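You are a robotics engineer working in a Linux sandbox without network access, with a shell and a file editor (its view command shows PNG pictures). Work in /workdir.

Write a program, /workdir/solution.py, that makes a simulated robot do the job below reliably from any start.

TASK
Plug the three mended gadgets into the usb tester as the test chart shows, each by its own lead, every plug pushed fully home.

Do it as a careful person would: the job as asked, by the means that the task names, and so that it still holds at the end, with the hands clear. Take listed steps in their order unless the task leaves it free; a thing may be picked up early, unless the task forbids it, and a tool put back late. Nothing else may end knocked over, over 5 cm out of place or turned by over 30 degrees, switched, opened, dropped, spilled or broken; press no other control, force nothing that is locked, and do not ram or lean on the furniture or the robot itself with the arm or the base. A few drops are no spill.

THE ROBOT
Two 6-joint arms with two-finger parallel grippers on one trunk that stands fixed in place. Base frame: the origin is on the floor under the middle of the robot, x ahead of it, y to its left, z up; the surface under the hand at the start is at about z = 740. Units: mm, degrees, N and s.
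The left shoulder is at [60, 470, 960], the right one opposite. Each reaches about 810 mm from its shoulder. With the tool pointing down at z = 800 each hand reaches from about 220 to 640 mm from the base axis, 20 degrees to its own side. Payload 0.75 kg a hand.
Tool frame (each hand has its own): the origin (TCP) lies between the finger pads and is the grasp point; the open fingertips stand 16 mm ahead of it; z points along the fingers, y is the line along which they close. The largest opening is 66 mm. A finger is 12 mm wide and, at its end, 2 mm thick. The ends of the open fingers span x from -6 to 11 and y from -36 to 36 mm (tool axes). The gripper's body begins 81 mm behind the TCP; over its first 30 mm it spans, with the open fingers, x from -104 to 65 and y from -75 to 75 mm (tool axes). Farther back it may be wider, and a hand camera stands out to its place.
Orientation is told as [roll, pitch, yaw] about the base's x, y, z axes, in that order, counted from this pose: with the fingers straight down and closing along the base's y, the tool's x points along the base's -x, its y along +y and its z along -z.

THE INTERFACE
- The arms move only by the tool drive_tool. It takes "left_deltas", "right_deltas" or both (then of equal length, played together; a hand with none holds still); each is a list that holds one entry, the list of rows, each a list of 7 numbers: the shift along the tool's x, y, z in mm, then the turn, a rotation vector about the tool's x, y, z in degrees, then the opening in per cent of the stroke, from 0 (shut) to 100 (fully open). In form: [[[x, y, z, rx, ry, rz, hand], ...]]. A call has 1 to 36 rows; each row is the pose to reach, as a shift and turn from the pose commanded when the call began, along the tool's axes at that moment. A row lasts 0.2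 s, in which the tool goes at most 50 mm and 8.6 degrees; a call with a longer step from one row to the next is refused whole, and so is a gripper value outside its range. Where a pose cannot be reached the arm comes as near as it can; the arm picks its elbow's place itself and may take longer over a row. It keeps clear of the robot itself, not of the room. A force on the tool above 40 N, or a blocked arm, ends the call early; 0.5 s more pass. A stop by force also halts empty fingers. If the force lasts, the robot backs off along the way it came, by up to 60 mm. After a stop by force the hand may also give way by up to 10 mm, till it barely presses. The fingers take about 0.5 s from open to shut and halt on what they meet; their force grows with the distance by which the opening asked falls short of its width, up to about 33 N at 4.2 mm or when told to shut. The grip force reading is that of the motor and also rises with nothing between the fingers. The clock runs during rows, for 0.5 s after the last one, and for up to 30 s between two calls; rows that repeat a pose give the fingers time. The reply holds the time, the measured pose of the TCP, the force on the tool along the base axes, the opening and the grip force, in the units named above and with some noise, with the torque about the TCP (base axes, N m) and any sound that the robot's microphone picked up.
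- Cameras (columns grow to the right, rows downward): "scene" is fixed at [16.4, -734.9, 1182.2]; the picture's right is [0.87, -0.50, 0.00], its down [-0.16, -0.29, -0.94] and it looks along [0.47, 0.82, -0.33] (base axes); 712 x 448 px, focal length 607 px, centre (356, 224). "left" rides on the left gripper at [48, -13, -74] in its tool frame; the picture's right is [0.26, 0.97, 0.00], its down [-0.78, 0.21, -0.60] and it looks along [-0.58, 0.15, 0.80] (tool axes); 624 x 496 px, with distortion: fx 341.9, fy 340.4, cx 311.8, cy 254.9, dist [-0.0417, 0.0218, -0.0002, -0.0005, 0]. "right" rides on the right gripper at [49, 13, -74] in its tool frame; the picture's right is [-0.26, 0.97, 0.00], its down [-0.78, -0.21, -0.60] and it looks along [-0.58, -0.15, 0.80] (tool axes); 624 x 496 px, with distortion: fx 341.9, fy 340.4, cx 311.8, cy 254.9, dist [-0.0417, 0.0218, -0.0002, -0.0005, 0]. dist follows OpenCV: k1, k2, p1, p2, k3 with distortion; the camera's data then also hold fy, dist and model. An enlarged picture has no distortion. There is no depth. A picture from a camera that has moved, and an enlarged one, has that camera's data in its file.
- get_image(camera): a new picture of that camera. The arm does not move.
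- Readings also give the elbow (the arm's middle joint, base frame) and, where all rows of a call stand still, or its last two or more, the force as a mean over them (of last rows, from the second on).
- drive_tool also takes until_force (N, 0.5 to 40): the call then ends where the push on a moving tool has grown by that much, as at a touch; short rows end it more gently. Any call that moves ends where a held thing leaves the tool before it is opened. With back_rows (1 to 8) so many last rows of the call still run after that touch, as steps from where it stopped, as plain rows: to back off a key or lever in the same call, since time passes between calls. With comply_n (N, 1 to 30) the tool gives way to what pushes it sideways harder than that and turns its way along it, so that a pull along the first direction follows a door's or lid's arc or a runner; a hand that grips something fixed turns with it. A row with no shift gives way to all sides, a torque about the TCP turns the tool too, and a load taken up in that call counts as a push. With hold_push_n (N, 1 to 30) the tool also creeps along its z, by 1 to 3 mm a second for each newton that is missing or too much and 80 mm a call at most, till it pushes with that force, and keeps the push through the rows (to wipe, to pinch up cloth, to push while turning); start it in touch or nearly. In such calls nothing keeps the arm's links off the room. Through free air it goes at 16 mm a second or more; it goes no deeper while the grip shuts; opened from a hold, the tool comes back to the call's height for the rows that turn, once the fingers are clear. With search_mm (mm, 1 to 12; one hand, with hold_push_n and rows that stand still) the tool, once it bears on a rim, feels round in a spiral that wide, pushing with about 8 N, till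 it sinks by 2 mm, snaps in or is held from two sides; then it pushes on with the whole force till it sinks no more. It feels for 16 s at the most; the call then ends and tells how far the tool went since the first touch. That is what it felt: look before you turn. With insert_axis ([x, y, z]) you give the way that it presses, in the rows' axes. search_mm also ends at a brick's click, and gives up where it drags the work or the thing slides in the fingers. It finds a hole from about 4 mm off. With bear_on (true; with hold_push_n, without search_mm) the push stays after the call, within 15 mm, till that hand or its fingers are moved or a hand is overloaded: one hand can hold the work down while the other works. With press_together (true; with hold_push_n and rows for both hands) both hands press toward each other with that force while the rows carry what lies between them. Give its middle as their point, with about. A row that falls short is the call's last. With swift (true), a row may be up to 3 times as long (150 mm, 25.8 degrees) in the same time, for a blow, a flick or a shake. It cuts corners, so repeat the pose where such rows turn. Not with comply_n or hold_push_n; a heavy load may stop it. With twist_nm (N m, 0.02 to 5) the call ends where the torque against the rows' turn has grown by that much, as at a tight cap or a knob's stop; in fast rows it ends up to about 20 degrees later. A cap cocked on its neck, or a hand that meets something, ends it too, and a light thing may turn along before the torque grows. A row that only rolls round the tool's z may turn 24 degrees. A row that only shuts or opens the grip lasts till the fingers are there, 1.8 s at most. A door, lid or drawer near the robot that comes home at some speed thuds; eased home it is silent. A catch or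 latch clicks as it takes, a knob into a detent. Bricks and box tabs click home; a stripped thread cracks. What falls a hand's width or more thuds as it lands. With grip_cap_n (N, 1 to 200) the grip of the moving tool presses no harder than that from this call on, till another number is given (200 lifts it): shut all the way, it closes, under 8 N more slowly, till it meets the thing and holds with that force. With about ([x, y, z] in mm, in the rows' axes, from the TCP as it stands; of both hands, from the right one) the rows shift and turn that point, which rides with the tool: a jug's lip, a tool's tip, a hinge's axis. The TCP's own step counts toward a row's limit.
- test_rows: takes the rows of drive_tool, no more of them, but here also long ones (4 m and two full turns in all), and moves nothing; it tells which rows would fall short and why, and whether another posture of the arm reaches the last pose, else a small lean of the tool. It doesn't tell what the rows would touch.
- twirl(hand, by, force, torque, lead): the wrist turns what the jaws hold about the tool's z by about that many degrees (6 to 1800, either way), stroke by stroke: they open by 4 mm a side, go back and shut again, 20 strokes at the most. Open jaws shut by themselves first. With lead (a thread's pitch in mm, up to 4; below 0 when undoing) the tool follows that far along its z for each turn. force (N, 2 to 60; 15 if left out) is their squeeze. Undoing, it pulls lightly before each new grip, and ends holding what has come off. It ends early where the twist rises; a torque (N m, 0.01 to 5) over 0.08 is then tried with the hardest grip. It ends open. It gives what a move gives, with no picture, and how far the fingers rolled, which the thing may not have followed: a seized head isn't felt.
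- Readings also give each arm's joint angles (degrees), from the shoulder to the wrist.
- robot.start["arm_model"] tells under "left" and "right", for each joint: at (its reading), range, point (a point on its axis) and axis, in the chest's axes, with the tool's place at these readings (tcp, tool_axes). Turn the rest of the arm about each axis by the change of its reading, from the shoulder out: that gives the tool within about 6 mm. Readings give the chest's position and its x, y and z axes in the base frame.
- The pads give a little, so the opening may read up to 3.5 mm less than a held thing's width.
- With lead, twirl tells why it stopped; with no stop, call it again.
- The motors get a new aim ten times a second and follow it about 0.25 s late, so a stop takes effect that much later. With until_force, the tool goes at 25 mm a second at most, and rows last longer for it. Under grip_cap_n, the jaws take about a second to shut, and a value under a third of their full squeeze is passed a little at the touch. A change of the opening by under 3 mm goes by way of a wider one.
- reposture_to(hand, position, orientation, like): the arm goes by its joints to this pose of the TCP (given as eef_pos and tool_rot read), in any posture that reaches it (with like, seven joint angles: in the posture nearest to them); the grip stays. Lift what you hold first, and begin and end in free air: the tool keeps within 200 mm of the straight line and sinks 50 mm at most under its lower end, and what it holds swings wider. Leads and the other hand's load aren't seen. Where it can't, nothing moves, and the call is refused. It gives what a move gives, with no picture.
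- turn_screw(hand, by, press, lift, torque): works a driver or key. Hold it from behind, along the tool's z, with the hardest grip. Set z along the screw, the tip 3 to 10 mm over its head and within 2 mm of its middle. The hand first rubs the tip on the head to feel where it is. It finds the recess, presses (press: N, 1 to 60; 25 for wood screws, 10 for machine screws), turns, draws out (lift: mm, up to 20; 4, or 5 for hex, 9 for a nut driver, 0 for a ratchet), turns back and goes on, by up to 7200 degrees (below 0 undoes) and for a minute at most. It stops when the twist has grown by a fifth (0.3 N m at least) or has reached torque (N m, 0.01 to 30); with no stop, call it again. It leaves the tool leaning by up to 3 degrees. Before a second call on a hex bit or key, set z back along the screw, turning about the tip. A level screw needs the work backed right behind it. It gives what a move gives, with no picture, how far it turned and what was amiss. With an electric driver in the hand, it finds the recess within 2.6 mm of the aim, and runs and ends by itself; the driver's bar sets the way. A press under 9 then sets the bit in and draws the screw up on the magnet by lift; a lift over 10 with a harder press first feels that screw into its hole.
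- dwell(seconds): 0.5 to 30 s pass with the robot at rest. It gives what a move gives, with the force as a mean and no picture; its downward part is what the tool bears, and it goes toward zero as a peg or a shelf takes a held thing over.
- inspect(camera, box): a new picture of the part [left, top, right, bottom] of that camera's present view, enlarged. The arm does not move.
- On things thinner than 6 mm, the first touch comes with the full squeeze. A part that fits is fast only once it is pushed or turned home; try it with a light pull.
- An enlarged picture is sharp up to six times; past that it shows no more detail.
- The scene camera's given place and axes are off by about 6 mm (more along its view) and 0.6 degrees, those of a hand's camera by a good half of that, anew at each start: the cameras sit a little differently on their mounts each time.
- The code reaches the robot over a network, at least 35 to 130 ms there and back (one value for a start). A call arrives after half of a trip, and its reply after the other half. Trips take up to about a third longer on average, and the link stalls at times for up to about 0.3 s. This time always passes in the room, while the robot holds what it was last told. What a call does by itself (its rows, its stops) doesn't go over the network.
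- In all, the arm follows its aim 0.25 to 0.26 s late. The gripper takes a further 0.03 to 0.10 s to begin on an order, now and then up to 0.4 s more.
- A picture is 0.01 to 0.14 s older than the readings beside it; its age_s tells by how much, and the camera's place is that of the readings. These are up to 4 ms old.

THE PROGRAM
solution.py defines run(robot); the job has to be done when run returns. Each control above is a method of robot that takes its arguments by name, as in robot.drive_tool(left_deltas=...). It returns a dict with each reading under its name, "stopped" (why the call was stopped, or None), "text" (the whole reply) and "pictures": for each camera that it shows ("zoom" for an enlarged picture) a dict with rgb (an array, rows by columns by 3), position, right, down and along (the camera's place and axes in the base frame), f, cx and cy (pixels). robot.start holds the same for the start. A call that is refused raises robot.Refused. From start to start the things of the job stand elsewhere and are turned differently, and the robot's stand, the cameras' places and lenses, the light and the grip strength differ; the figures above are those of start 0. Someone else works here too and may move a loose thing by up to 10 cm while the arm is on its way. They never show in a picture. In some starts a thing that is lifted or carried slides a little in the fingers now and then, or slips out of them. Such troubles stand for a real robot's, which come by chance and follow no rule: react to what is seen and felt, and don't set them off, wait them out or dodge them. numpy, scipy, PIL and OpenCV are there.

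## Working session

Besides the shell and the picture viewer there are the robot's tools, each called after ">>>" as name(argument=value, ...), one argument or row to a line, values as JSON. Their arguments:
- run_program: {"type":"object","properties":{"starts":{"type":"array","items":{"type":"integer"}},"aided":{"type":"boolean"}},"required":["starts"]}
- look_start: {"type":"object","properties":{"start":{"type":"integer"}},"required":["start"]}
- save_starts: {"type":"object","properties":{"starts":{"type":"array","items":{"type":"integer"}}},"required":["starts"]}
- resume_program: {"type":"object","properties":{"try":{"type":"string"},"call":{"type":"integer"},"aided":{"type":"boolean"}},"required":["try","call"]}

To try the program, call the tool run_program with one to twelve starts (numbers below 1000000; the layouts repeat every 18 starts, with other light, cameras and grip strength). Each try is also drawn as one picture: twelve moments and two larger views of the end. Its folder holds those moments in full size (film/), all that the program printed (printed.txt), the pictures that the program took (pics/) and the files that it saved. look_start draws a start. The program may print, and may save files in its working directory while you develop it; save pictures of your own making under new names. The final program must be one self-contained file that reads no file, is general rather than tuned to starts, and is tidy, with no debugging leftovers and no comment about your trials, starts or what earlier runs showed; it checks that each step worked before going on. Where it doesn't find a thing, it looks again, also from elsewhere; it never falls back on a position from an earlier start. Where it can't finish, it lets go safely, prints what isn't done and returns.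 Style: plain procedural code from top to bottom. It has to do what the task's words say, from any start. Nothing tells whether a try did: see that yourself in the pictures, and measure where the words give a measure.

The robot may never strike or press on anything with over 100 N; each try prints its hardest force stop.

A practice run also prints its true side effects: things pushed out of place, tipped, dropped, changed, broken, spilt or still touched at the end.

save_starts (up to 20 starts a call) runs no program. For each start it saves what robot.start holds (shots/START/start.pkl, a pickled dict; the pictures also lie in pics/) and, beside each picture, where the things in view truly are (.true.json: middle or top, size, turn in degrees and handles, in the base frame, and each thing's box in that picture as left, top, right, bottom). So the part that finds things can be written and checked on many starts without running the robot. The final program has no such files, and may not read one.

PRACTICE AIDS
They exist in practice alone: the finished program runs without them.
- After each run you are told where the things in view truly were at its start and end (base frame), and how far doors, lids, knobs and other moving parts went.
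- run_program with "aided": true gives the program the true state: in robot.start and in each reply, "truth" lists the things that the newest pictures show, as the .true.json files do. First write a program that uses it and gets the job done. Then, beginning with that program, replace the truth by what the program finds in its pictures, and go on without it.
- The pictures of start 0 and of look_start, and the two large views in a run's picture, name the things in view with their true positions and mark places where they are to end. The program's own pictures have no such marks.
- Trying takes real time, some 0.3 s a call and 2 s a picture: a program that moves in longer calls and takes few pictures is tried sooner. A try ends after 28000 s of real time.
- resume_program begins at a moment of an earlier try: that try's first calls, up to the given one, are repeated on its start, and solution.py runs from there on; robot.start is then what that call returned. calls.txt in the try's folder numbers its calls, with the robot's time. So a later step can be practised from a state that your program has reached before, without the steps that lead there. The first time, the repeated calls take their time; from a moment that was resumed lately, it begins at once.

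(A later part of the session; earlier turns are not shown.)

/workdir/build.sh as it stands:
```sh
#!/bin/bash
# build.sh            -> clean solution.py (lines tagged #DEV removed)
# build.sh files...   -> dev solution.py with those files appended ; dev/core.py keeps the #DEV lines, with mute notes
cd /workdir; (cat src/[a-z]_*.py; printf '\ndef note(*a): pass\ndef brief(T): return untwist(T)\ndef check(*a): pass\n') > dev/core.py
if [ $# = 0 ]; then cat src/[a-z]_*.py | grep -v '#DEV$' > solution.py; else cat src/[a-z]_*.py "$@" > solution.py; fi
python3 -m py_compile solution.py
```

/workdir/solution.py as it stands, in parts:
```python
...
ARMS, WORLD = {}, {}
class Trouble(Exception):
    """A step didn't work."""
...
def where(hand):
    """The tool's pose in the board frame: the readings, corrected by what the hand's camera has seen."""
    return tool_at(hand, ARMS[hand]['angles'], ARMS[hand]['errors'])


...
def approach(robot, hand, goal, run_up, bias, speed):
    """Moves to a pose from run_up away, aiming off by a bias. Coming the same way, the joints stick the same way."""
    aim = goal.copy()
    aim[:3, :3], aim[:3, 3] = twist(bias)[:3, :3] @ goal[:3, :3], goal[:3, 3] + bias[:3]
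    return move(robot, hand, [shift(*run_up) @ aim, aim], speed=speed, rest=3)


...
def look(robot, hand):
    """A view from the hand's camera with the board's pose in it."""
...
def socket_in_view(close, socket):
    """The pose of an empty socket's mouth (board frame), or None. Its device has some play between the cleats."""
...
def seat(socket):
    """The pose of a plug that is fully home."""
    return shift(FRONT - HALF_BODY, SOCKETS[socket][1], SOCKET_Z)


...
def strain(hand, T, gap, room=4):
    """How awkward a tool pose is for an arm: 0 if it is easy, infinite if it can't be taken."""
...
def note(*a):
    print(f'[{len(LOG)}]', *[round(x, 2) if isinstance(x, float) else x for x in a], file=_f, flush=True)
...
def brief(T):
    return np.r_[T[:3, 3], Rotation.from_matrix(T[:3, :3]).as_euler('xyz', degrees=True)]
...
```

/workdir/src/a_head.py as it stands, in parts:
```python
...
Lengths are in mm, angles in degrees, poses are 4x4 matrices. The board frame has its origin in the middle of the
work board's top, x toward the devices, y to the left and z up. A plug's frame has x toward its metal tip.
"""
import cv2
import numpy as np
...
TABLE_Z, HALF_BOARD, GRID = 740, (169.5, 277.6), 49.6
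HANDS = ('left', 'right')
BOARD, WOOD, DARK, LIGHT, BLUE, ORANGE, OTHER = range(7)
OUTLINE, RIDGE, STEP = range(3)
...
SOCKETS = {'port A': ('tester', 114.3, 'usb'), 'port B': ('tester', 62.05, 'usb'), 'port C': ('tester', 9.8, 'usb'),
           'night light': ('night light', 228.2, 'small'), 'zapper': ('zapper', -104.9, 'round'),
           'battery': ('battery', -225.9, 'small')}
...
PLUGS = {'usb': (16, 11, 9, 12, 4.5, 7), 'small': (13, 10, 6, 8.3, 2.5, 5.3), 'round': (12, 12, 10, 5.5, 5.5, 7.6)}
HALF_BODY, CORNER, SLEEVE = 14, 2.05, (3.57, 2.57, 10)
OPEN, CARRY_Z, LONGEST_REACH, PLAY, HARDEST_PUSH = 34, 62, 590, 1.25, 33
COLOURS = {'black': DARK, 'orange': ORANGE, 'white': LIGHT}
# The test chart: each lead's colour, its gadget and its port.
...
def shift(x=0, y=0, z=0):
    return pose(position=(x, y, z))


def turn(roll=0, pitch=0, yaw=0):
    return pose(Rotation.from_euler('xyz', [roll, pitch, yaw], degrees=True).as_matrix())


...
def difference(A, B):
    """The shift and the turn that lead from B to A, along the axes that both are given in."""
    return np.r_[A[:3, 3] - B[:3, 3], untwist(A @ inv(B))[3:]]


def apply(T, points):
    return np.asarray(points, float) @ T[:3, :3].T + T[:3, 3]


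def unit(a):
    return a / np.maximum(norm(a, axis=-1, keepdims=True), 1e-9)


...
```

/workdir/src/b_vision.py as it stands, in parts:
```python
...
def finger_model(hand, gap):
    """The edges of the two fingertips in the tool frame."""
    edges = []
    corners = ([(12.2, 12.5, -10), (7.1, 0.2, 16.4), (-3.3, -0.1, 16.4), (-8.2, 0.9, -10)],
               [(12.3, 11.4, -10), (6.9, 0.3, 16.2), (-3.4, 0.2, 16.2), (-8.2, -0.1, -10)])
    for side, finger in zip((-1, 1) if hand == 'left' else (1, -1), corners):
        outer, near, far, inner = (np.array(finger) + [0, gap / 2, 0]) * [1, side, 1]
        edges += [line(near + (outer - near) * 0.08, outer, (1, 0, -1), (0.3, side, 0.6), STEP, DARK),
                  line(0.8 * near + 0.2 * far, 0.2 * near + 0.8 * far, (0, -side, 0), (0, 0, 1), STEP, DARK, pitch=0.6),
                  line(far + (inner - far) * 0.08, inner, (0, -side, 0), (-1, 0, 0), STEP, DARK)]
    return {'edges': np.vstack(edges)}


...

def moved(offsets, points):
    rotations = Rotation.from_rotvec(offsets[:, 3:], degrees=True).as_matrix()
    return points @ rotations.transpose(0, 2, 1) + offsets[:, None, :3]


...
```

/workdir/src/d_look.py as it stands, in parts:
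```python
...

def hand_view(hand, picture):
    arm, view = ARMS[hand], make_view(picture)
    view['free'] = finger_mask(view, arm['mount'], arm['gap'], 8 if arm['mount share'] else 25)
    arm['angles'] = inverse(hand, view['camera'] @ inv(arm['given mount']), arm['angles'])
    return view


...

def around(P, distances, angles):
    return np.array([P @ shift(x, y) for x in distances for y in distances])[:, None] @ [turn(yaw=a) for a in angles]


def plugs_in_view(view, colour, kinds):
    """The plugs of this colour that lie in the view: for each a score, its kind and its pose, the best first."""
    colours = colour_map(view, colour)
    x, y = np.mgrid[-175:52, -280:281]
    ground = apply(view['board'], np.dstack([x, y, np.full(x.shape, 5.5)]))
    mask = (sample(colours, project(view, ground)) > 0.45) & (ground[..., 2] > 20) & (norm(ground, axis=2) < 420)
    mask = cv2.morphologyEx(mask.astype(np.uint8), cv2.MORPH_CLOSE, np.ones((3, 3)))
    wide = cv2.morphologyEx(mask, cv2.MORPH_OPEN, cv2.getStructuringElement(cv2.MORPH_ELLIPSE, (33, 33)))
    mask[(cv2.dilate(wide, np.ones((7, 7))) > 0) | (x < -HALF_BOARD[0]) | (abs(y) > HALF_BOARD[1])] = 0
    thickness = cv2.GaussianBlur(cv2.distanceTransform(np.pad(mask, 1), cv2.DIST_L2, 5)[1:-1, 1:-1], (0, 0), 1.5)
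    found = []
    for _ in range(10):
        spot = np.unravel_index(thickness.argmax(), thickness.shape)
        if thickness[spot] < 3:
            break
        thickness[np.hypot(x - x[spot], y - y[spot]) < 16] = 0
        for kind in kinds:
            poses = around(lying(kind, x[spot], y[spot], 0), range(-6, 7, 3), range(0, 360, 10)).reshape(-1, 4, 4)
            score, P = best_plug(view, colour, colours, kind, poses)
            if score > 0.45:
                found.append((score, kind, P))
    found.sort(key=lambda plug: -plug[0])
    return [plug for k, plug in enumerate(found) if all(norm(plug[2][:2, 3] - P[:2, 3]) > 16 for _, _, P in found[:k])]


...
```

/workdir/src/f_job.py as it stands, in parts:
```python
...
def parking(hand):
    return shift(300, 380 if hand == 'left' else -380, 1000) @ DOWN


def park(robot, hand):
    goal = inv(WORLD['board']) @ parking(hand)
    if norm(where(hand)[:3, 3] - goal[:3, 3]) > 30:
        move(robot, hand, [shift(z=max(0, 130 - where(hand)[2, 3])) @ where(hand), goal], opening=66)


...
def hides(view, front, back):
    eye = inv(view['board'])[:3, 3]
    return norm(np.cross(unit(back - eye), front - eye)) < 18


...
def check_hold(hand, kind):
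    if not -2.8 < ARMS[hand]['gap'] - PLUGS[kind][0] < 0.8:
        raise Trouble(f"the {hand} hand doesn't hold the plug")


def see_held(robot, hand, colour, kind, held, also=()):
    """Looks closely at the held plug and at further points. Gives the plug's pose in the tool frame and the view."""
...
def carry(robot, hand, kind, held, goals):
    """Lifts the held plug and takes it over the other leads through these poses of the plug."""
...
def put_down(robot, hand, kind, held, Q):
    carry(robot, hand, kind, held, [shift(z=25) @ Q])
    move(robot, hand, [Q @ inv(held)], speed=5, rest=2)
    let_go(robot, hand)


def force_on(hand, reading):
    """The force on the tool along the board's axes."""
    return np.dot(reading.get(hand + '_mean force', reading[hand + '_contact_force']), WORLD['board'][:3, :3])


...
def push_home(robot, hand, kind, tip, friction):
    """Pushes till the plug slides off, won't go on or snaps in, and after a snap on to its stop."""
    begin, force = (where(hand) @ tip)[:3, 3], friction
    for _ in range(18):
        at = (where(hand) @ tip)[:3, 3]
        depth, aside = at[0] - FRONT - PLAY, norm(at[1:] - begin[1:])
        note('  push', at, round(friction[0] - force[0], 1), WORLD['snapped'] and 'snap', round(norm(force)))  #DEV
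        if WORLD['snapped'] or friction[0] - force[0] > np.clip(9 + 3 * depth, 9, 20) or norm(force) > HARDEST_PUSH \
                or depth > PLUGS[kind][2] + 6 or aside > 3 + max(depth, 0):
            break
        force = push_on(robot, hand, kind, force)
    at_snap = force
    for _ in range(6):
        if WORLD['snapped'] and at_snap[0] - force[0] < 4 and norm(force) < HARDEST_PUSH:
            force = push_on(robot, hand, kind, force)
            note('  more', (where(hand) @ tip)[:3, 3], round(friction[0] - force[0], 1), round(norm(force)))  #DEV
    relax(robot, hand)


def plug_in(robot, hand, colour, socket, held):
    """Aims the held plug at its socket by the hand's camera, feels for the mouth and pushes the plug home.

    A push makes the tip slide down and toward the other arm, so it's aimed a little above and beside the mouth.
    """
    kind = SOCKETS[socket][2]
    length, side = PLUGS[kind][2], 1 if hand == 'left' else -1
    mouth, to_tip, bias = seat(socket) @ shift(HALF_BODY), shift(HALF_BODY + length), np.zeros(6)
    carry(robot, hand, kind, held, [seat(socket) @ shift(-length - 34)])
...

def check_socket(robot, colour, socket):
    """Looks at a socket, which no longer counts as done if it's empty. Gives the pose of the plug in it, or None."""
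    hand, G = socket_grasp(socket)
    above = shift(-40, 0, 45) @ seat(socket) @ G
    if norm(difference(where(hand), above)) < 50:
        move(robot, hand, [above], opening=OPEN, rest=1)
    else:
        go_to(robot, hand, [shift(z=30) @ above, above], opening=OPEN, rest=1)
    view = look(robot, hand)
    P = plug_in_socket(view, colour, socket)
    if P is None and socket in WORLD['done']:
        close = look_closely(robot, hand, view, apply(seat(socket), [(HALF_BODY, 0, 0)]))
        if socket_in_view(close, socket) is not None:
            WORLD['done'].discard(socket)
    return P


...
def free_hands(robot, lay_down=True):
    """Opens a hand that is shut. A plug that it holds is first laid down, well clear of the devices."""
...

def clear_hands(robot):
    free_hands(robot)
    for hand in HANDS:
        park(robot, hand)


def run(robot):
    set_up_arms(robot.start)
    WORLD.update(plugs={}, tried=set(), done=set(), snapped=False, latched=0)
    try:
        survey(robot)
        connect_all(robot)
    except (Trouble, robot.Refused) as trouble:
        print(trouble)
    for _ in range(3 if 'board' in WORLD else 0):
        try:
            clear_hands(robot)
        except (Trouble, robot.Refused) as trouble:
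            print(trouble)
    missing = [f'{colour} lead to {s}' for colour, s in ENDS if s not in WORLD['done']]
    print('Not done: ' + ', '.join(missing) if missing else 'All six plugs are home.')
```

View /workdir/v/a.png

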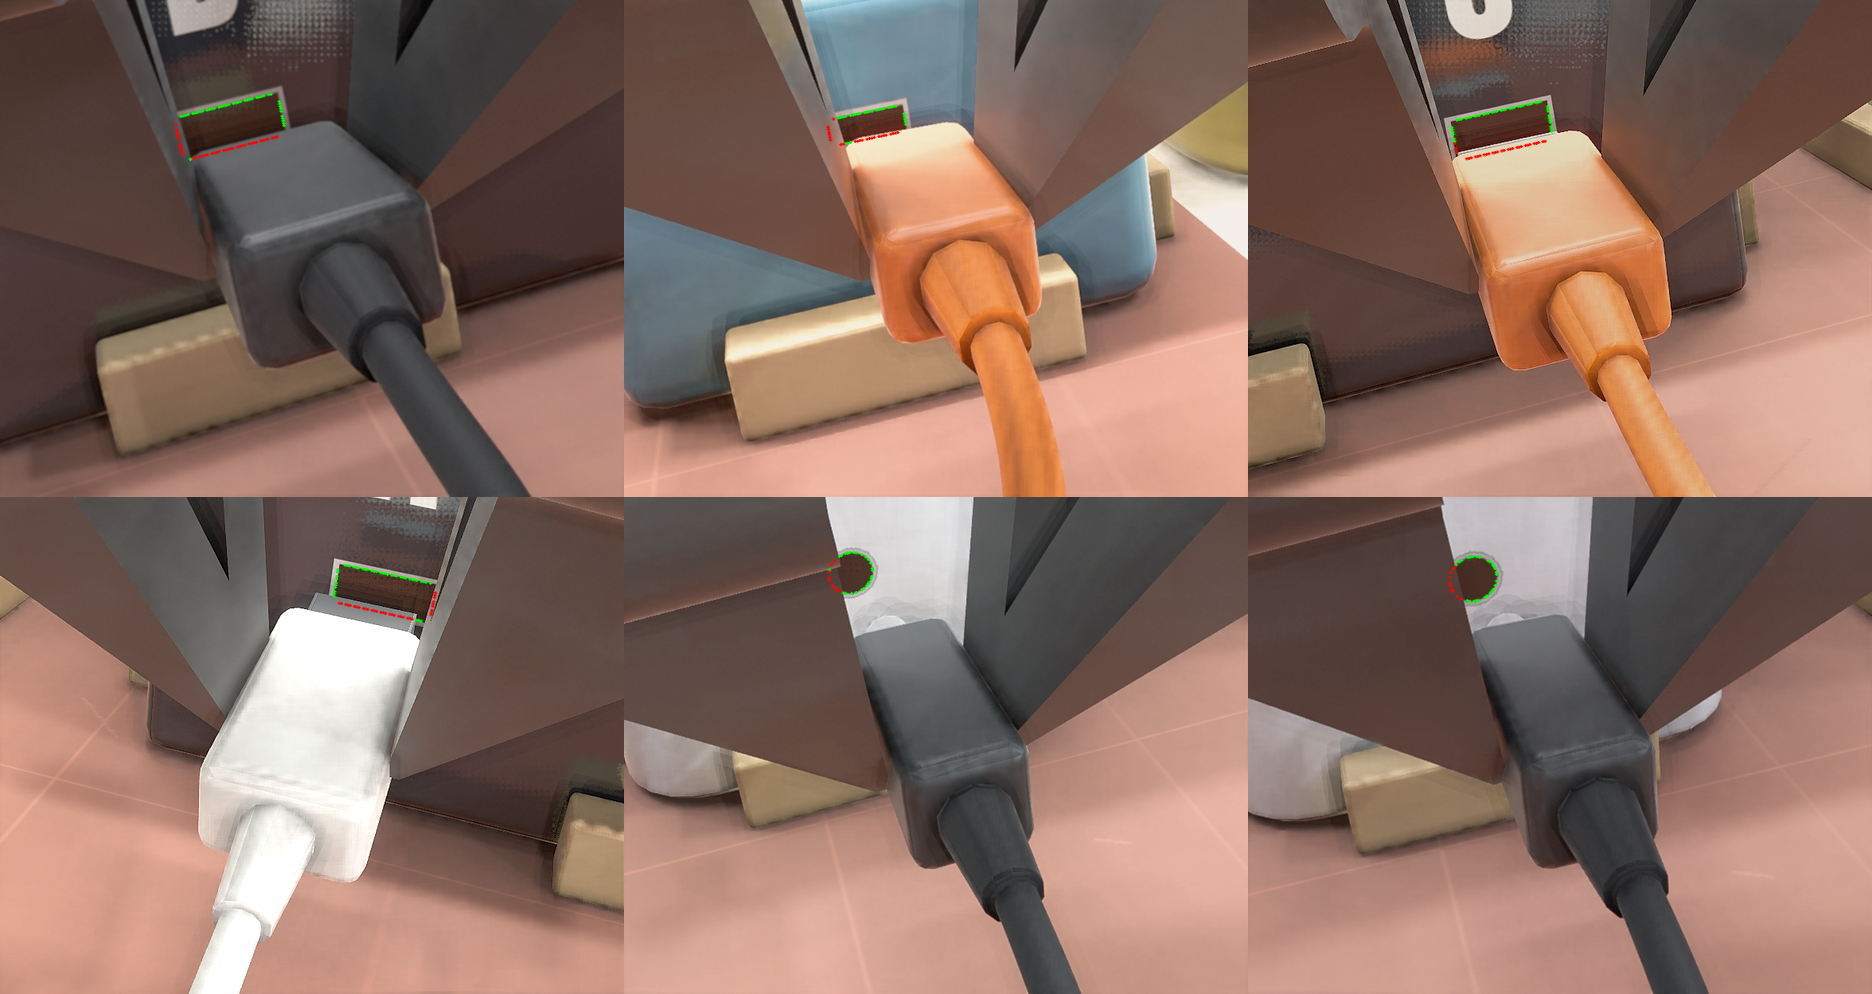

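```bash
cd /workdir && python3 - <<'EOF'
def sub(p,old,new):
    s=open(p).read(); assert old in s,(p,old); open(p,'w').write(s.replace(old,new,1))
p='src/f_job.py'
s=open(p).read()
a=s.index('def plug_in('); b=s.index('def check_socket(')
s=s[:a]+'''def face_socket(robot, hand, colour, socket, held, bias):
    """Holds the plug before its socket and looks at both, from farther back if plug or fingers hide the mouth.

    Gives the plug's pose in the tool frame, the mouth's pose and the bias that the arm needs here.
    """
    kind = SOCKETS[socket][2]
    for step in range(3):
        goal = shift(-PLUGS[kind][2] - 15 - 3 * step, -SIDE[hand] * step, -1.5 * step) @ seat(socket) @ inv(held)
        for _ in range(3):
            approach(robot, hand, goal, (-15, 0, 0), bias, 3)
            miss = difference(where(hand), goal)
            bias = bias - miss
            if norm(miss[1:3]) < 2:
                break
        held, close = see_held(robot, hand, colour, kind, held, apply(seat(socket), [(HALF_BODY, 0, 4)]))
        if np.isinf(strain(hand, seat(socket) @ inv(held), PLUGS[kind][0], room=0.5)):
            raise Trouble(f'the {colour} {kind} plug has slid too far in the fingers')
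        mouth = socket_in_view(close, socket)
        note('  standoff', socket, 'mouth', (inv(close['board']) @ close['hole']['pose'])[:3, 3] - seat(socket)[:3, 3] - [14, 0, 0], round(close['hole']['share'], 2), 'bias', bias, 'step', step)  #DEV
        if mouth is not None:
            return held, mouth, bias
    raise Trouble("the socket's mouth isn't to be seen")


def plug_in(robot, hand, colour, socket, held):
    """Aims the held plug at its socket by the hand's camera, feels for the mouth and pushes the plug home.

    A push makes the tip slide down and toward the other arm, so it's aimed a little above and beside the mouth.
    """
    kind, bias = SOCKETS[socket][2], np.zeros(6)
    carry(robot, hand, kind, held, [seat(socket) @ shift(-PLUGS[kind][2] - 34)])
    for beside, above in ((0.5, 0.4), (0.8, 0.4), (0.5, 1.1), (0.5, -0.3), (-0.1, 0.4)):
        held, mouth, bias = face_socket(robot, hand, colour, socket, held, bias)
        tip, aim = held @ shift(HALF_BODY + PLUGS[kind][2]), shift(0, SIDE[hand] * beside, above) @ mouth
        for _ in range(6):
            reading = approach(robot, hand, shift(3) @ aim @ inv(tip), (-16, 0, 0), bias, 3)
            check_hold(hand, kind)
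            look(robot, hand)
            miss = difference(where(hand) @ tip, aim)
            note('  poke', difference(where(hand) @ tip, mouth), force_on(hand, reading).round())  #DEV
            if WORLD['snapped'] or miss[0] > 3.5 or abs(miss[1:3]).max() < 0.7:
                break
            bias[1:] -= 0.7 * miss[1:]
        push_home(robot, hand, kind, tip, force_on(hand, reading))
        if WORLD['snapped']:
            return
    raise Trouble(f"the {colour} {kind} plug doesn't go into its socket")


'''+s[b:]
open(p,'w').write(s)
sub(p,"at_snap[0] - force[0] < 4 and norm(force) < HARDEST_PUSH:","at_snap[0] - force[0] < 4 and norm(force) < HARDEST_PUSH - 2:")
sub(p,"shift(300, 380 if hand == 'left' else -380, 1000)","shift(300, 380 * SIDE[hand], 1000)")
sub(p,'''def clear_hands(robot):
    free_hands(robot)
    for hand in HANDS:
        park(robot, hand)
''','''def clear_hands(robot):
    """Lets go of everything and parks both hands, going on if an arm is stopped on its way."""
    for _ in range(3):
        try:
            free_hands(robot)
            for hand in HANDS:
                park(robot, hand)
            return
        except (Trouble, robot.Refused) as trouble:
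            print(trouble)
''')
sub(p,'''    for _ in range(3 if 'board' in WORLD else 0):
        try:
            clear_hands(robot)
        except (Trouble, robot.Refused) as trouble:
            print(trouble)
''','''    if 'board' in WORLD:
        clear_hands(robot)
''')
sub('src/a_head.py',"HANDS = ('left', 'right')\n","HANDS, SIDE = ('left', 'right'), {'left': 1, 'right': -1}\n")
sub('src/b_vision.py',"zip((-1, 1) if hand == 'left' else (1, -1), corners)","zip((-SIDE[hand], SIDE[hand]), corners)")
EOF
./build.sh; awk 'length>120 {print FILENAME": "FNR": "length}' solution.py; wc -l solution.py; sed -n '/^# -* steps of the job/,$p' solution.py
```

```text
1227 solution.py
# ---------------------------------------------------------------- steps of the job

def parking(hand):
    return shift(300, 380 * SIDE[hand], 1000) @ DOWN


def park(robot, hand):
    goal = inv(WORLD['board']) @ parking(hand)
    if norm(where(hand)[:3, 3] - goal[:3, 3]) > 30:
        move(robot, hand, [shift(z=max(0, 130 - where(hand)[2, 3])) @ where(hand), goal], opening=66)


def go_to(robot, hand, goals, **options):
    """Parks the other hand, then takes this one over the things and through these poses."""
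    park(robot, HANDS[hand == 'left'])
    rise = shift(z=max(0, 110 - where(hand)[2, 3])) @ where(hand)
    return move(robot, hand, ([rise] if where(hand)[2, 3] < 95 else []) + goals, **options)


def look_down(robot, x, y, height=130):
    """Looks at a place on the board with the nearer hand and notes the loose plugs in the view."""
    goal = shift(x, y, height) @ DOWN
    hand = min(HANDS, key=lambda h: wrist_distance(h, goal))
    while wrist_distance(hand, goal) > 560:
        toward = apply(inv(WORLD['board']), ARMS[hand]['points'][1]) - goal[:3, 3]
        goal = shift(*10 * unit(toward[:2])) @ goal
    go_to(robot, hand, [goal], opening=66, rest=1)
    view = look(robot, hand)
    if ARMS[hand]['mount share'] < 0.8:
        calibrate_mount(hand, view)
    view['plugs'] = {}
    for colour, sockets in CHART.items():
        seated = [seat(s)[:3, 3] for s in sockets if s in WORLD['done']]
        kinds = [SOCKETS[s][2] for s in sockets if s not in WORLD['done']]
        for score, kind, P in plugs_in_view(view, colour, kinds) if kinds else []:
            if (colour, kind) not in view['plugs'] and not any(hides(view, point, P[:3, 3]) for point in seated):
                view['plugs'][colour, kind] = (score, P)
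                if score > 0.62:
                    WORLD['plugs'][colour, kind] = P
    return view


def hides(view, front, back):
    eye = inv(view['board'])[:3, 3]
    return norm(np.cross(unit(back - eye), front - eye)) < 18


def survey(robot):
    """Finds the board, with the hands' cameras if the scene camera doesn't show it, and the plugs on it."""
    if not find_board(robot.start['pictures']['scene']) \
            and not any(find_board(take_picture(robot, camera)) for camera in ('scene', *HANDS)):
        for hand in HANDS:
            drive(robot, hand, [parking(hand)], rest=2)
        if not any(find_board(take_picture(robot, camera)) for camera in ('scene', *HANDS)):
            raise Trouble("the work board isn't to be seen")
    for hand in HANDS:
        locate_hand(hand, hand_view(hand, take_picture(robot, hand)))
    for y in (150, -150):
        try:
            look_down(robot, -90, y, 150)
        except Trouble as trouble:
            print(trouble)


def find_plug(robot, colour, kind):
    """Looks for a loose plug, first where it was last seen, then all over the board. Gives the view and its pose."""
    spots = [(x, y) for x in (-50, -125, 15) for y in (170, -170, 0)]
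    if (colour, kind) in WORLD['plugs']:
        last = WORLD['plugs'][colour, kind][:2, 3]
        spots = [last] + sorted(spots, key=lambda spot: norm(spot - last))
    best = (0, None, None)
    for count, spot in enumerate(spots):
        view = look_down(robot, *spot)
        if (colour, kind) in view['plugs']:
            best = max(best, (*view['plugs'][colour, kind], view), key=lambda option: option[0])
        if best[0] > 0.62 - 0.03 * count:
            WORLD['plugs'][colour, kind] = best[1]
            return best[2], best[1]
    raise Trouble(f"the {colour} {kind} plug isn't to be seen")


def check_hold(hand, kind):
    if not -2.8 < ARMS[hand]['gap'] - PLUGS[kind][0] < 0.8:
        raise Trouble(f"the {hand} hand doesn't hold the plug")


def see_held(robot, hand, colour, kind, held, also=()):
    """Looks closely at the held plug and at further points. Gives the plug's pose in the tool frame and the view."""
    check_hold(hand, kind)
    view = look(robot, hand)
    close = look_closely(robot, hand, view, [*apply(where(hand) @ held, [(-25, 0, -3), (23, 0, 3)]), *also])
    seen = held_plug(view, close, hand, colour, kind, held)
    if seen is None:
        raise Trouble(f"the {colour} {kind} plug doesn't sit right in the fingers")
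    return seen, close


def lower_onto(robot, hand, goal, bias):
    """Lowers the open fingers to a grasp, again and again till they are where they should be. Gives what is left."""
    for _ in range(5):
        approach(robot, hand, goal, (0, 0, 14), bias, 5)
        miss = difference(where(hand), goal)
        if abs(miss[2]) < 1.2 and norm(miss[:2]) < 2.2:
            break
        bias = np.clip(bias - 0.7 * miss, -9, 9)
    return miss


def pick_up(robot, hand, colour, kind, P, G):
    """Grips a plug that lies at P, higher up if the fingers catch a lead too. Gives its pose in the tool frame."""
    go_to(robot, hand, [shift(z=90) @ P @ G, shift(z=50) @ P @ G], opening=OPEN)
    move(robot, hand, [shift(z=22) @ P @ G], speed=10, rest=2)
    bias = 0.5 * difference(shift(z=22) @ P @ G, where(hand))
    for higher in (0, 4):
        view = look(robot, hand)
        poses = around(P, range(-6, 7, 2), range(-12, 13, 4)).reshape(-1, 4, 4)
        score, P = best_plug(view, colour, colour_map(view, colour), kind, poses)
        if score < 0.4:
            raise Trouble(f"the {colour} {kind} plug doesn't lie where it was seen")
        miss = lower_onto(robot, hand, shift(z=higher) @ lying(kind, *P[:2, 3], heading(P)) @ G, bias)
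        grip(robot, hand, 0)
        if higher or ARMS[hand]['gap'] < PLUGS[kind][0] + 0.8:
            break
        grip(robot, hand, OPEN)
        move(robot, hand, [shift(z=22) @ P @ G], speed=10, rest=2)
    held = inv(G) @ shift((G @ inv(where(hand)) @ P)[0, 3], 0, -miss[2] - higher)
    held = see_held(robot, hand, colour, kind, held)[0]
    return held


def carry(robot, hand, kind, held, goals):
    """Lifts the held plug and takes it over the other leads through these poses of the plug."""
    now = where(hand) @ held
    over = [shift(min(0, -30 - T[0, 3]), 0, CARRY_Z - T[2, 3]) @ T for T in (now @ shift(-8), goals[0])]
    move(robot, hand, [T @ inv(held) for T in over + goals], speed=20)
    check_hold(hand, kind)
    look(robot, hand)


def let_go(robot, hand):
    grip(robot, hand, ARMS[hand]['gap'] + 13)
    move(robot, hand, [where(hand) @ shift(z=-12), shift(-10, 0, 45) @ where(hand)], speed=12)


def put_down(robot, hand, kind, held, Q):
    carry(robot, hand, kind, held, [shift(z=25) @ Q])
    move(robot, hand, [Q @ inv(held)], speed=5, rest=2)
    let_go(robot, hand)


def force_on(hand, reading):
    """The force on the tool along the board's axes."""
    return np.dot(reading.get(hand + '_mean force', reading[hand + '_contact_force']), WORLD['board'][:3, :3])


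def push_on(robot, hand, kind, force):
    """Pushes one step farther toward the devices, a short one near the end. Gives the new force."""
    check_hold(hand, kind)
    step = WORLD['board'][:3, 0] * (1.3 if WORLD['snapped'] or norm(force) > HARDEST_PUSH - 5 else 2.5)
    return force_on(hand, drive(robot, hand, [shift(*step) @ ARMS[hand]['command']], speed=1.3, rest=2))


def push_home(robot, hand, kind, tip, friction):
    """Pushes till the plug slides off, won't go on or snaps in, and after a snap on to its stop."""
    begin, force = (where(hand) @ tip)[:3, 3], friction
    for _ in range(18):
        at = (where(hand) @ tip)[:3, 3]
        depth, aside = at[0] - FRONT - PLAY, norm(at[1:] - begin[1:])
        if WORLD['snapped'] or friction[0] - force[0] > np.clip(9 + 3 * depth, 9, 20) or norm(force) > HARDEST_PUSH \
                or depth > PLUGS[kind][2] + 6 or aside > 3 + max(depth, 0):
            break
        force = push_on(robot, hand, kind, force)
    at_snap = force
    for _ in range(6):
        if WORLD['snapped'] and at_snap[0] - force[0] < 4 and norm(force) < HARDEST_PUSH - 2:
            force = push_on(robot, hand, kind, force)
    relax(robot, hand)


def face_socket(robot, hand, colour, socket, held, bias):
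    """Holds the plug before its socket and looks at both, from farther back if plug or fingers hide the mouth.

    Gives the plug's pose in the tool frame, the mouth's pose and the bias that the arm needs here.
    """
    kind = SOCKETS[socket][2]
    for step in range(3):
        goal = shift(-PLUGS[kind][2] - 15 - 3 * step, -SIDE[hand] * step, -1.5 * step) @ seat(socket) @ inv(held)
        for _ in range(3):
            approach(robot, hand, goal, (-15, 0, 0), bias, 3)
            miss = difference(where(hand), goal)
            bias = bias - miss
            if norm(miss[1:3]) < 2:
                break
        held, close = see_held(robot, hand, colour, kind, held, apply(seat(socket), [(HALF_BODY, 0, 4)]))
        if np.isinf(strain(hand, seat(socket) @ inv(held), PLUGS[kind][0], room=0.5)):
            raise Trouble(f'the {colour} {kind} plug has slid too far in the fingers')
        mouth = socket_in_view(close, socket)
        if mouth is not None:
            return held, mouth, bias
    raise Trouble("the socket's mouth isn't to be seen")


def plug_in(robot, hand, colour, socket, held):
    """Aims the held plug at its socket by the hand's camera, feels for the mouth and pushes the plug home.

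    A push makes the tip slide down and toward the other arm, so it's aimed a little above and beside the mouth.
    """
    kind, bias = SOCKETS[socket][2], np.zeros(6)
    carry(robot, hand, kind, held, [seat(socket) @ shift(-PLUGS[kind][2] - 34)])
    for beside, above in ((0.5, 0.4), (0.8, 0.4), (0.5, 1.1), (0.5, -0.3), (-0.1, 0.4)):
        held, mouth, bias = face_socket(robot, hand, colour, socket, held, bias)
        tip, aim = held @ shift(HALF_BODY + PLUGS[kind][2]), shift(0, SIDE[hand] * beside, above) @ mouth
        for _ in range(6):
            reading = approach(robot, hand, shift(3) @ aim @ inv(tip), (-16, 0, 0), bias, 3)
            check_hold(hand, kind)
            look(robot, hand)
            miss = difference(where(hand) @ tip, aim)
            if WORLD['snapped'] or miss[0] > 3.5 or abs(miss[1:3]).max() < 0.7:
                break
            bias[1:] -= 0.7 * miss[1:]
        push_home(robot, hand, kind, tip, force_on(hand, reading))
        if WORLD['snapped']:
            return
    raise Trouble(f"the {colour} {kind} plug doesn't go into its socket")


def check_socket(robot, colour, socket):
    """Looks at a socket, which no longer counts as done if it's empty. Gives the pose of the plug in it, or None."""
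    hand, G = socket_grasp(socket)
    above = shift(-40, 0, 45) @ seat(socket) @ G
    if norm(difference(where(hand), above)) < 50:
        move(robot, hand, [above], opening=OPEN, rest=1)
    else:
        go_to(robot, hand, [shift(z=30) @ above, above], opening=OPEN, rest=1)
    view = look(robot, hand)
    P = plug_in_socket(view, colour, socket)
    if P is None and socket in WORLD['done']:
        close = look_closely(robot, hand, view, apply(seat(socket), [(HALF_BODY, 0, 0)]))
        if socket_in_view(close, socket) is not None:
            WORLD['done'].discard(socket)
    return P


def press_home(robot, socket, P):
    """Grips a plug that sticks in its socket at P and pushes it on."""
    kind, (hand, G) = SOCKETS[socket][2], socket_grasp(socket)
    upright = shift(*P[:3, 3])
    move(robot, hand, [shift(z=25) @ upright @ G], speed=15)
    lower_onto(robot, hand, upright @ G, np.zeros(6))
    friction = force_on(hand, grip(robot, hand, 0)) - [4, 0, 0]
    push_home(robot, hand, kind, inv(where(hand)) @ upright @ shift(HALF_BODY + PLUGS[kind][2]), friction)


def free_hands(robot, lay_down=True):
    """Opens a hand that is shut. A plug that it holds is first laid down, well clear of the devices."""
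    for hand in HANDS:
        if ARMS[hand]['opening'] == 0:
            tool = where(hand)
            if lay_down and ARMS[hand]['gap'] > 3 and tool[2, 3] > 28:
                back = shift(min(0, -50 - tool[0, 3])) @ tool
                move(robot, hand, [back, shift(z=21 - tool[2, 3]) @ back], speed=10, rest=2)
            let_go(robot, hand)


def fetch(robot, colour, socket):
    """Takes a loose plug to its socket, by way of a better place on the board if no hand can do it in one go."""
    kind = SOCKETS[socket][2]
    for _ in range(3):
        view, P = find_plug(robot, colour, kind)
        P = lying(kind, *P[:2, 3], heading(P))
        direct = direct_grasp(socket, P)
        if direct:
            hand, G = direct
            held = pick_up(robot, hand, colour, kind, P, G)
            WORLD['tried'].add(socket)
            return plug_in(robot, hand, colour, socket, held)
        plan = relay(view, colour, socket, P)
        if not plan:
            break
        hand, G, Q = plan
        put_down(robot, hand, kind, pick_up(robot, hand, colour, kind, P, G), Q)
        WORLD['plugs'][colour, kind] = Q
    raise Trouble(f'no hand gets the {colour} {kind} plug to its socket')


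def connect(robot, colour, socket):
    """Gets a lead's plug home in a socket, beginning anew after each trouble."""
    for _ in range(5):
        WORLD['snapped'] = False
        try:
            free_hands(robot)
            sticking = check_socket(robot, colour, socket) if socket in WORLD['tried'] else None
            if sticking is None:
                fetch(robot, colour, socket)
            else:
                press_home(robot, socket, sticking)
        except Trouble as trouble:
            print(f'{colour} lead to {socket}: {trouble}')
        if WORLD['snapped']:
            WORLD['done'].add(socket)
            WORLD['plugs'][colour, SOCKETS[socket][2]] = seat(socket)
            return free_hands(robot, lay_down=False)


def check_all(robot):
    """Looks at each socket. If more plugs were heard to come loose than are missing, presses them till all is well."""
    for pressing in (False, True):
        for colour, socket in sorted(ENDS, key=lambda end: -SOCKETS[end[1]][1]):
            if socket not in WORLD['done'] or pressing and WORLD['latched'] >= len(WORLD['done']):
                continue
            WORLD['snapped'] = False
            try:
                P = check_socket(robot, colour, socket)
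                if pressing and P is not None:
                    press_home(robot, socket, P)
            except Trouble as trouble:
                print(f'checking {socket}: {trouble}')
            free_hands(robot, lay_down=False)


def connect_all(robot):
    """Connects the leads as the chart shows, checks them and connects again what isn't home."""
    for _ in range(3):
        for colour, socket in ENDS:
            if socket not in WORLD['done']:
                connect(robot, colour, socket)
        free_hands(robot)
        check_all(robot)
        if len(WORLD['done']) == len(ENDS):
            return


def clear_hands(robot):
    """Lets go of everything and parks both hands, going on if an arm is stopped on its way."""
    for _ in range(3):
        try:
            free_hands(robot)
            for hand in HANDS:
                park(robot, hand)
            return
        except (Trouble, robot.Refused) as trouble:
            print(trouble)


def run(robot):
    set_up_arms(robot.start)
    WORLD.update(plugs={}, tried=set(), done=set(), snapped=False, latched=0)
    try:
        survey(robot)
        connect_all(robot)
    except (Trouble, robot.Refused) as trouble:
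        print(trouble)
    if 'board' in WORLD:
        clear_hands(robot)
    missing = [f'{colour} lead to {s}' for colour, s in ENDS if s not in WORLD['done']]
    print('Not done: ' + ', '.join(missing) if missing else 'All six plugs are home.')
```

```bash
cd /workdir && python3 - <<'EOF'
def sub(p,old,new):
    s=open(p).read(); assert old in s,(p,old); open(p,'w').write(s.replace(old,new,1))
p='src/f_job.py'
sub(p,'''    held = see_held(robot, hand, colour, kind, held)[0]
    note('  gripped', brief(G @ held))  #DEV
    return held
''','''    return see_held(robot, hand, colour, kind, held)[0]
''')
s=open(p).read()
h='''def hides(view, front, back):
    eye = inv(view['board'])[:3, 3]
    return norm(np.cross(unit(back - eye), front - eye)) < 18


'''
assert h in s
s=s.replace(h,'').replace('def look_down(','''def hides(view, front, back):
    """Whether a plug at one point of the board frame covers another point in the view."""
    eye = inv(view['board'])[:3, 3]
    return norm(np.cross(unit(back - eye), front - eye)) < 18


def look_down(''')
open(p,'w').write(s)
sub(p,'''def put_down(robot, hand, kind, held, Q):
''','''def put_down(robot, hand, kind, held, Q):
    """Lays the held plug on the board at the pose Q."""
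''')
p='src/d_look.py'
sub(p,'''def hand_view(hand, picture):
''','''def hand_view(hand, picture):
    """A hand camera's view with the fingers masked. Takes over the arm's pose that came with the picture."""
''')
sub(p,'''def around(P, distances, angles):
    return np.array([P @ shift(x, y) for x in distances for y in distances])[:, None] @ [turn(yaw=a) for a in angles]
''','''def around(P, distances, angles):
    """The poses that lie these distances along and across P and are turned by these angles."""
    places = np.array([P @ shift(x, y) for x in distances for y in distances])
    return (places[:, None] @ [turn(yaw=angle) for angle in angles]).reshape(-1, 4, 4)
''')
sub(p,"range(0, 360, 10)).reshape(-1, 4, 4)","range(0, 360, 10))")
sub('src/f_job.py',"range(-12, 13, 4)).reshape(-1, 4, 4)","range(-12, 13, 4))")
sub('src/b_vision.py','''def moved(offsets, points):
''','''def moved(offsets, points):
    """The points as each of the offsets (a shift and a rotation vector) would move them."""
''')
sub('src/a_head.py','''OPEN, CARRY_Z, LONGEST_REACH, PLAY, HARDEST_PUSH = 34, 62, 590, 1.25, 33
''','''# The opening round a plug, its height when carried, the wrist's reach, a device's play in its cleats, the push (N).
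OPEN, CARRY_Z, LONGEST_REACH, PLAY, HARDEST_PUSH = 34, 62, 590, 1.25, 33
''')
sub('src/a_head.py','''work board's top, x toward the devices, y to the left and z up. A plug's frame has x toward its metal tip.
''','''work board's top, x toward the devices, y to the left and z up. A plug's frame has x toward its metal tip.
The arms' readings are too coarse for a socket, so each hand is placed by fitting a model of the board to its camera.
''')
EOF
cat > dev/lint.py <<'EOF'
import ast,builtins,sys,symtable
src=open('/workdir/solution.py').read(); tree=ast.parse(src); top=symtable.symtable(src,'s','exec')
defined={s.get_name() for s in top.get_symbols() if s.is_assigned() or s.is_imported() or s.is_namespace()}
used=set()
def walk(t):
    for s in t.get_symbols():
        n=s.get_name()
        if s.is_referenced() and (s.is_global() or t is top):
            used.add(n)
            if n not in defined and not hasattr(builtins,n): print('undefined',n,'in',t.get_name())
        if t is not top and s.is_local() and n in defined: print('shadows',n,'in',t.get_name())
    for c in t.get_children(): walk(c)
walk(top); print('unused',defined-used)
for f in ast.walk(tree):
    if isinstance(f,ast.FunctionDef):
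        st={n.id for n in ast.walk(f) if isinstance(n,ast.Name) and isinstance(n.ctx,ast.Store)}|{a.arg for a in f.args.args}
        ld={n.id for n in ast.walk(f) if isinstance(n,ast.Name) and isinstance(n.ctx,ast.Load)}
        if st-ld-{'_'}: print('unused local',f.name,st-ld-{'_'})
EOF
./build.sh; python3 dev/lint.py; awk 'length>120 {print FILENAME": "FNR": "length}' solution.py; grep -n "#" solution.py | grep -v "^[0-9]*:# ---"; grep -n -i "note(\|truth\|DEV\b\|open(" solution.py; cp solution.py dev/clean_1.py
```

```text
shadows colour in edge_candidates
shadows colour in colour_map
shadows colour in best_plug
shadows colour in plugs_in_view
shadows colour in held_plug
shadows socket in socket_in_view
shadows colour in plug_in_socket
shadows socket in plug_in_socket
shadows socket in seat
shadows socket in direct_grasp
shadows socket in socket_grasp
shadows colour in relay
shadows socket in relay
shadows colour in look_down
shadows sockets in look_down
shadows colour in find_plug
shadows colour in see_held
shadows colour in pick_up
shadows colour in face_socket
shadows socket in face_socket
shadows colour in plug_in
shadows socket in plug_in
shadows colour in check_socket
shadows socket in check_socket
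shadows socket in press_home
shadows colour in fetch
shadows socket in fetch
shadows colour in connect
shadows socket in connect
shadows colour in check_all
shadows socket in check_all
shadows colour in connect_all
shadows socket in connect_all
shadows colour in run
unused {'run'}
18:# Devices: middle y, half width, depth, height, corner radius, material. All their fronts lie in one plane.
22:# Sockets: device, y, kind of plug.
27:# Plugs: the body's width and height; the metal tip's length, width and height, and its length up to its chamfer.
30:# The opening round a plug, its height when carried, the wrist's reach, a device's play in its cleats, the push (N).
33:# The test chart: each lead's colour, its gadget and its port.
140:# An edge is a table with a row for each point on it: the point, the step to the next one, two normals, a radius, the
141:# kind and the material. An OUTLINE is a rounded corner between the faces with those normals and shows where it is
142:# the silhouette. A RIDGE is a thin light line and a STEP a rise in brightness along the second normal, both in a
143:# face with the first normal.
398:# How far a joint stays behind its command: the middle and the half width of its friction.
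400:# An arm's errors are those of its six joint readings and six of the board's pose: how large they may be at first, and
401:# how much they may change from one look to the next.
```

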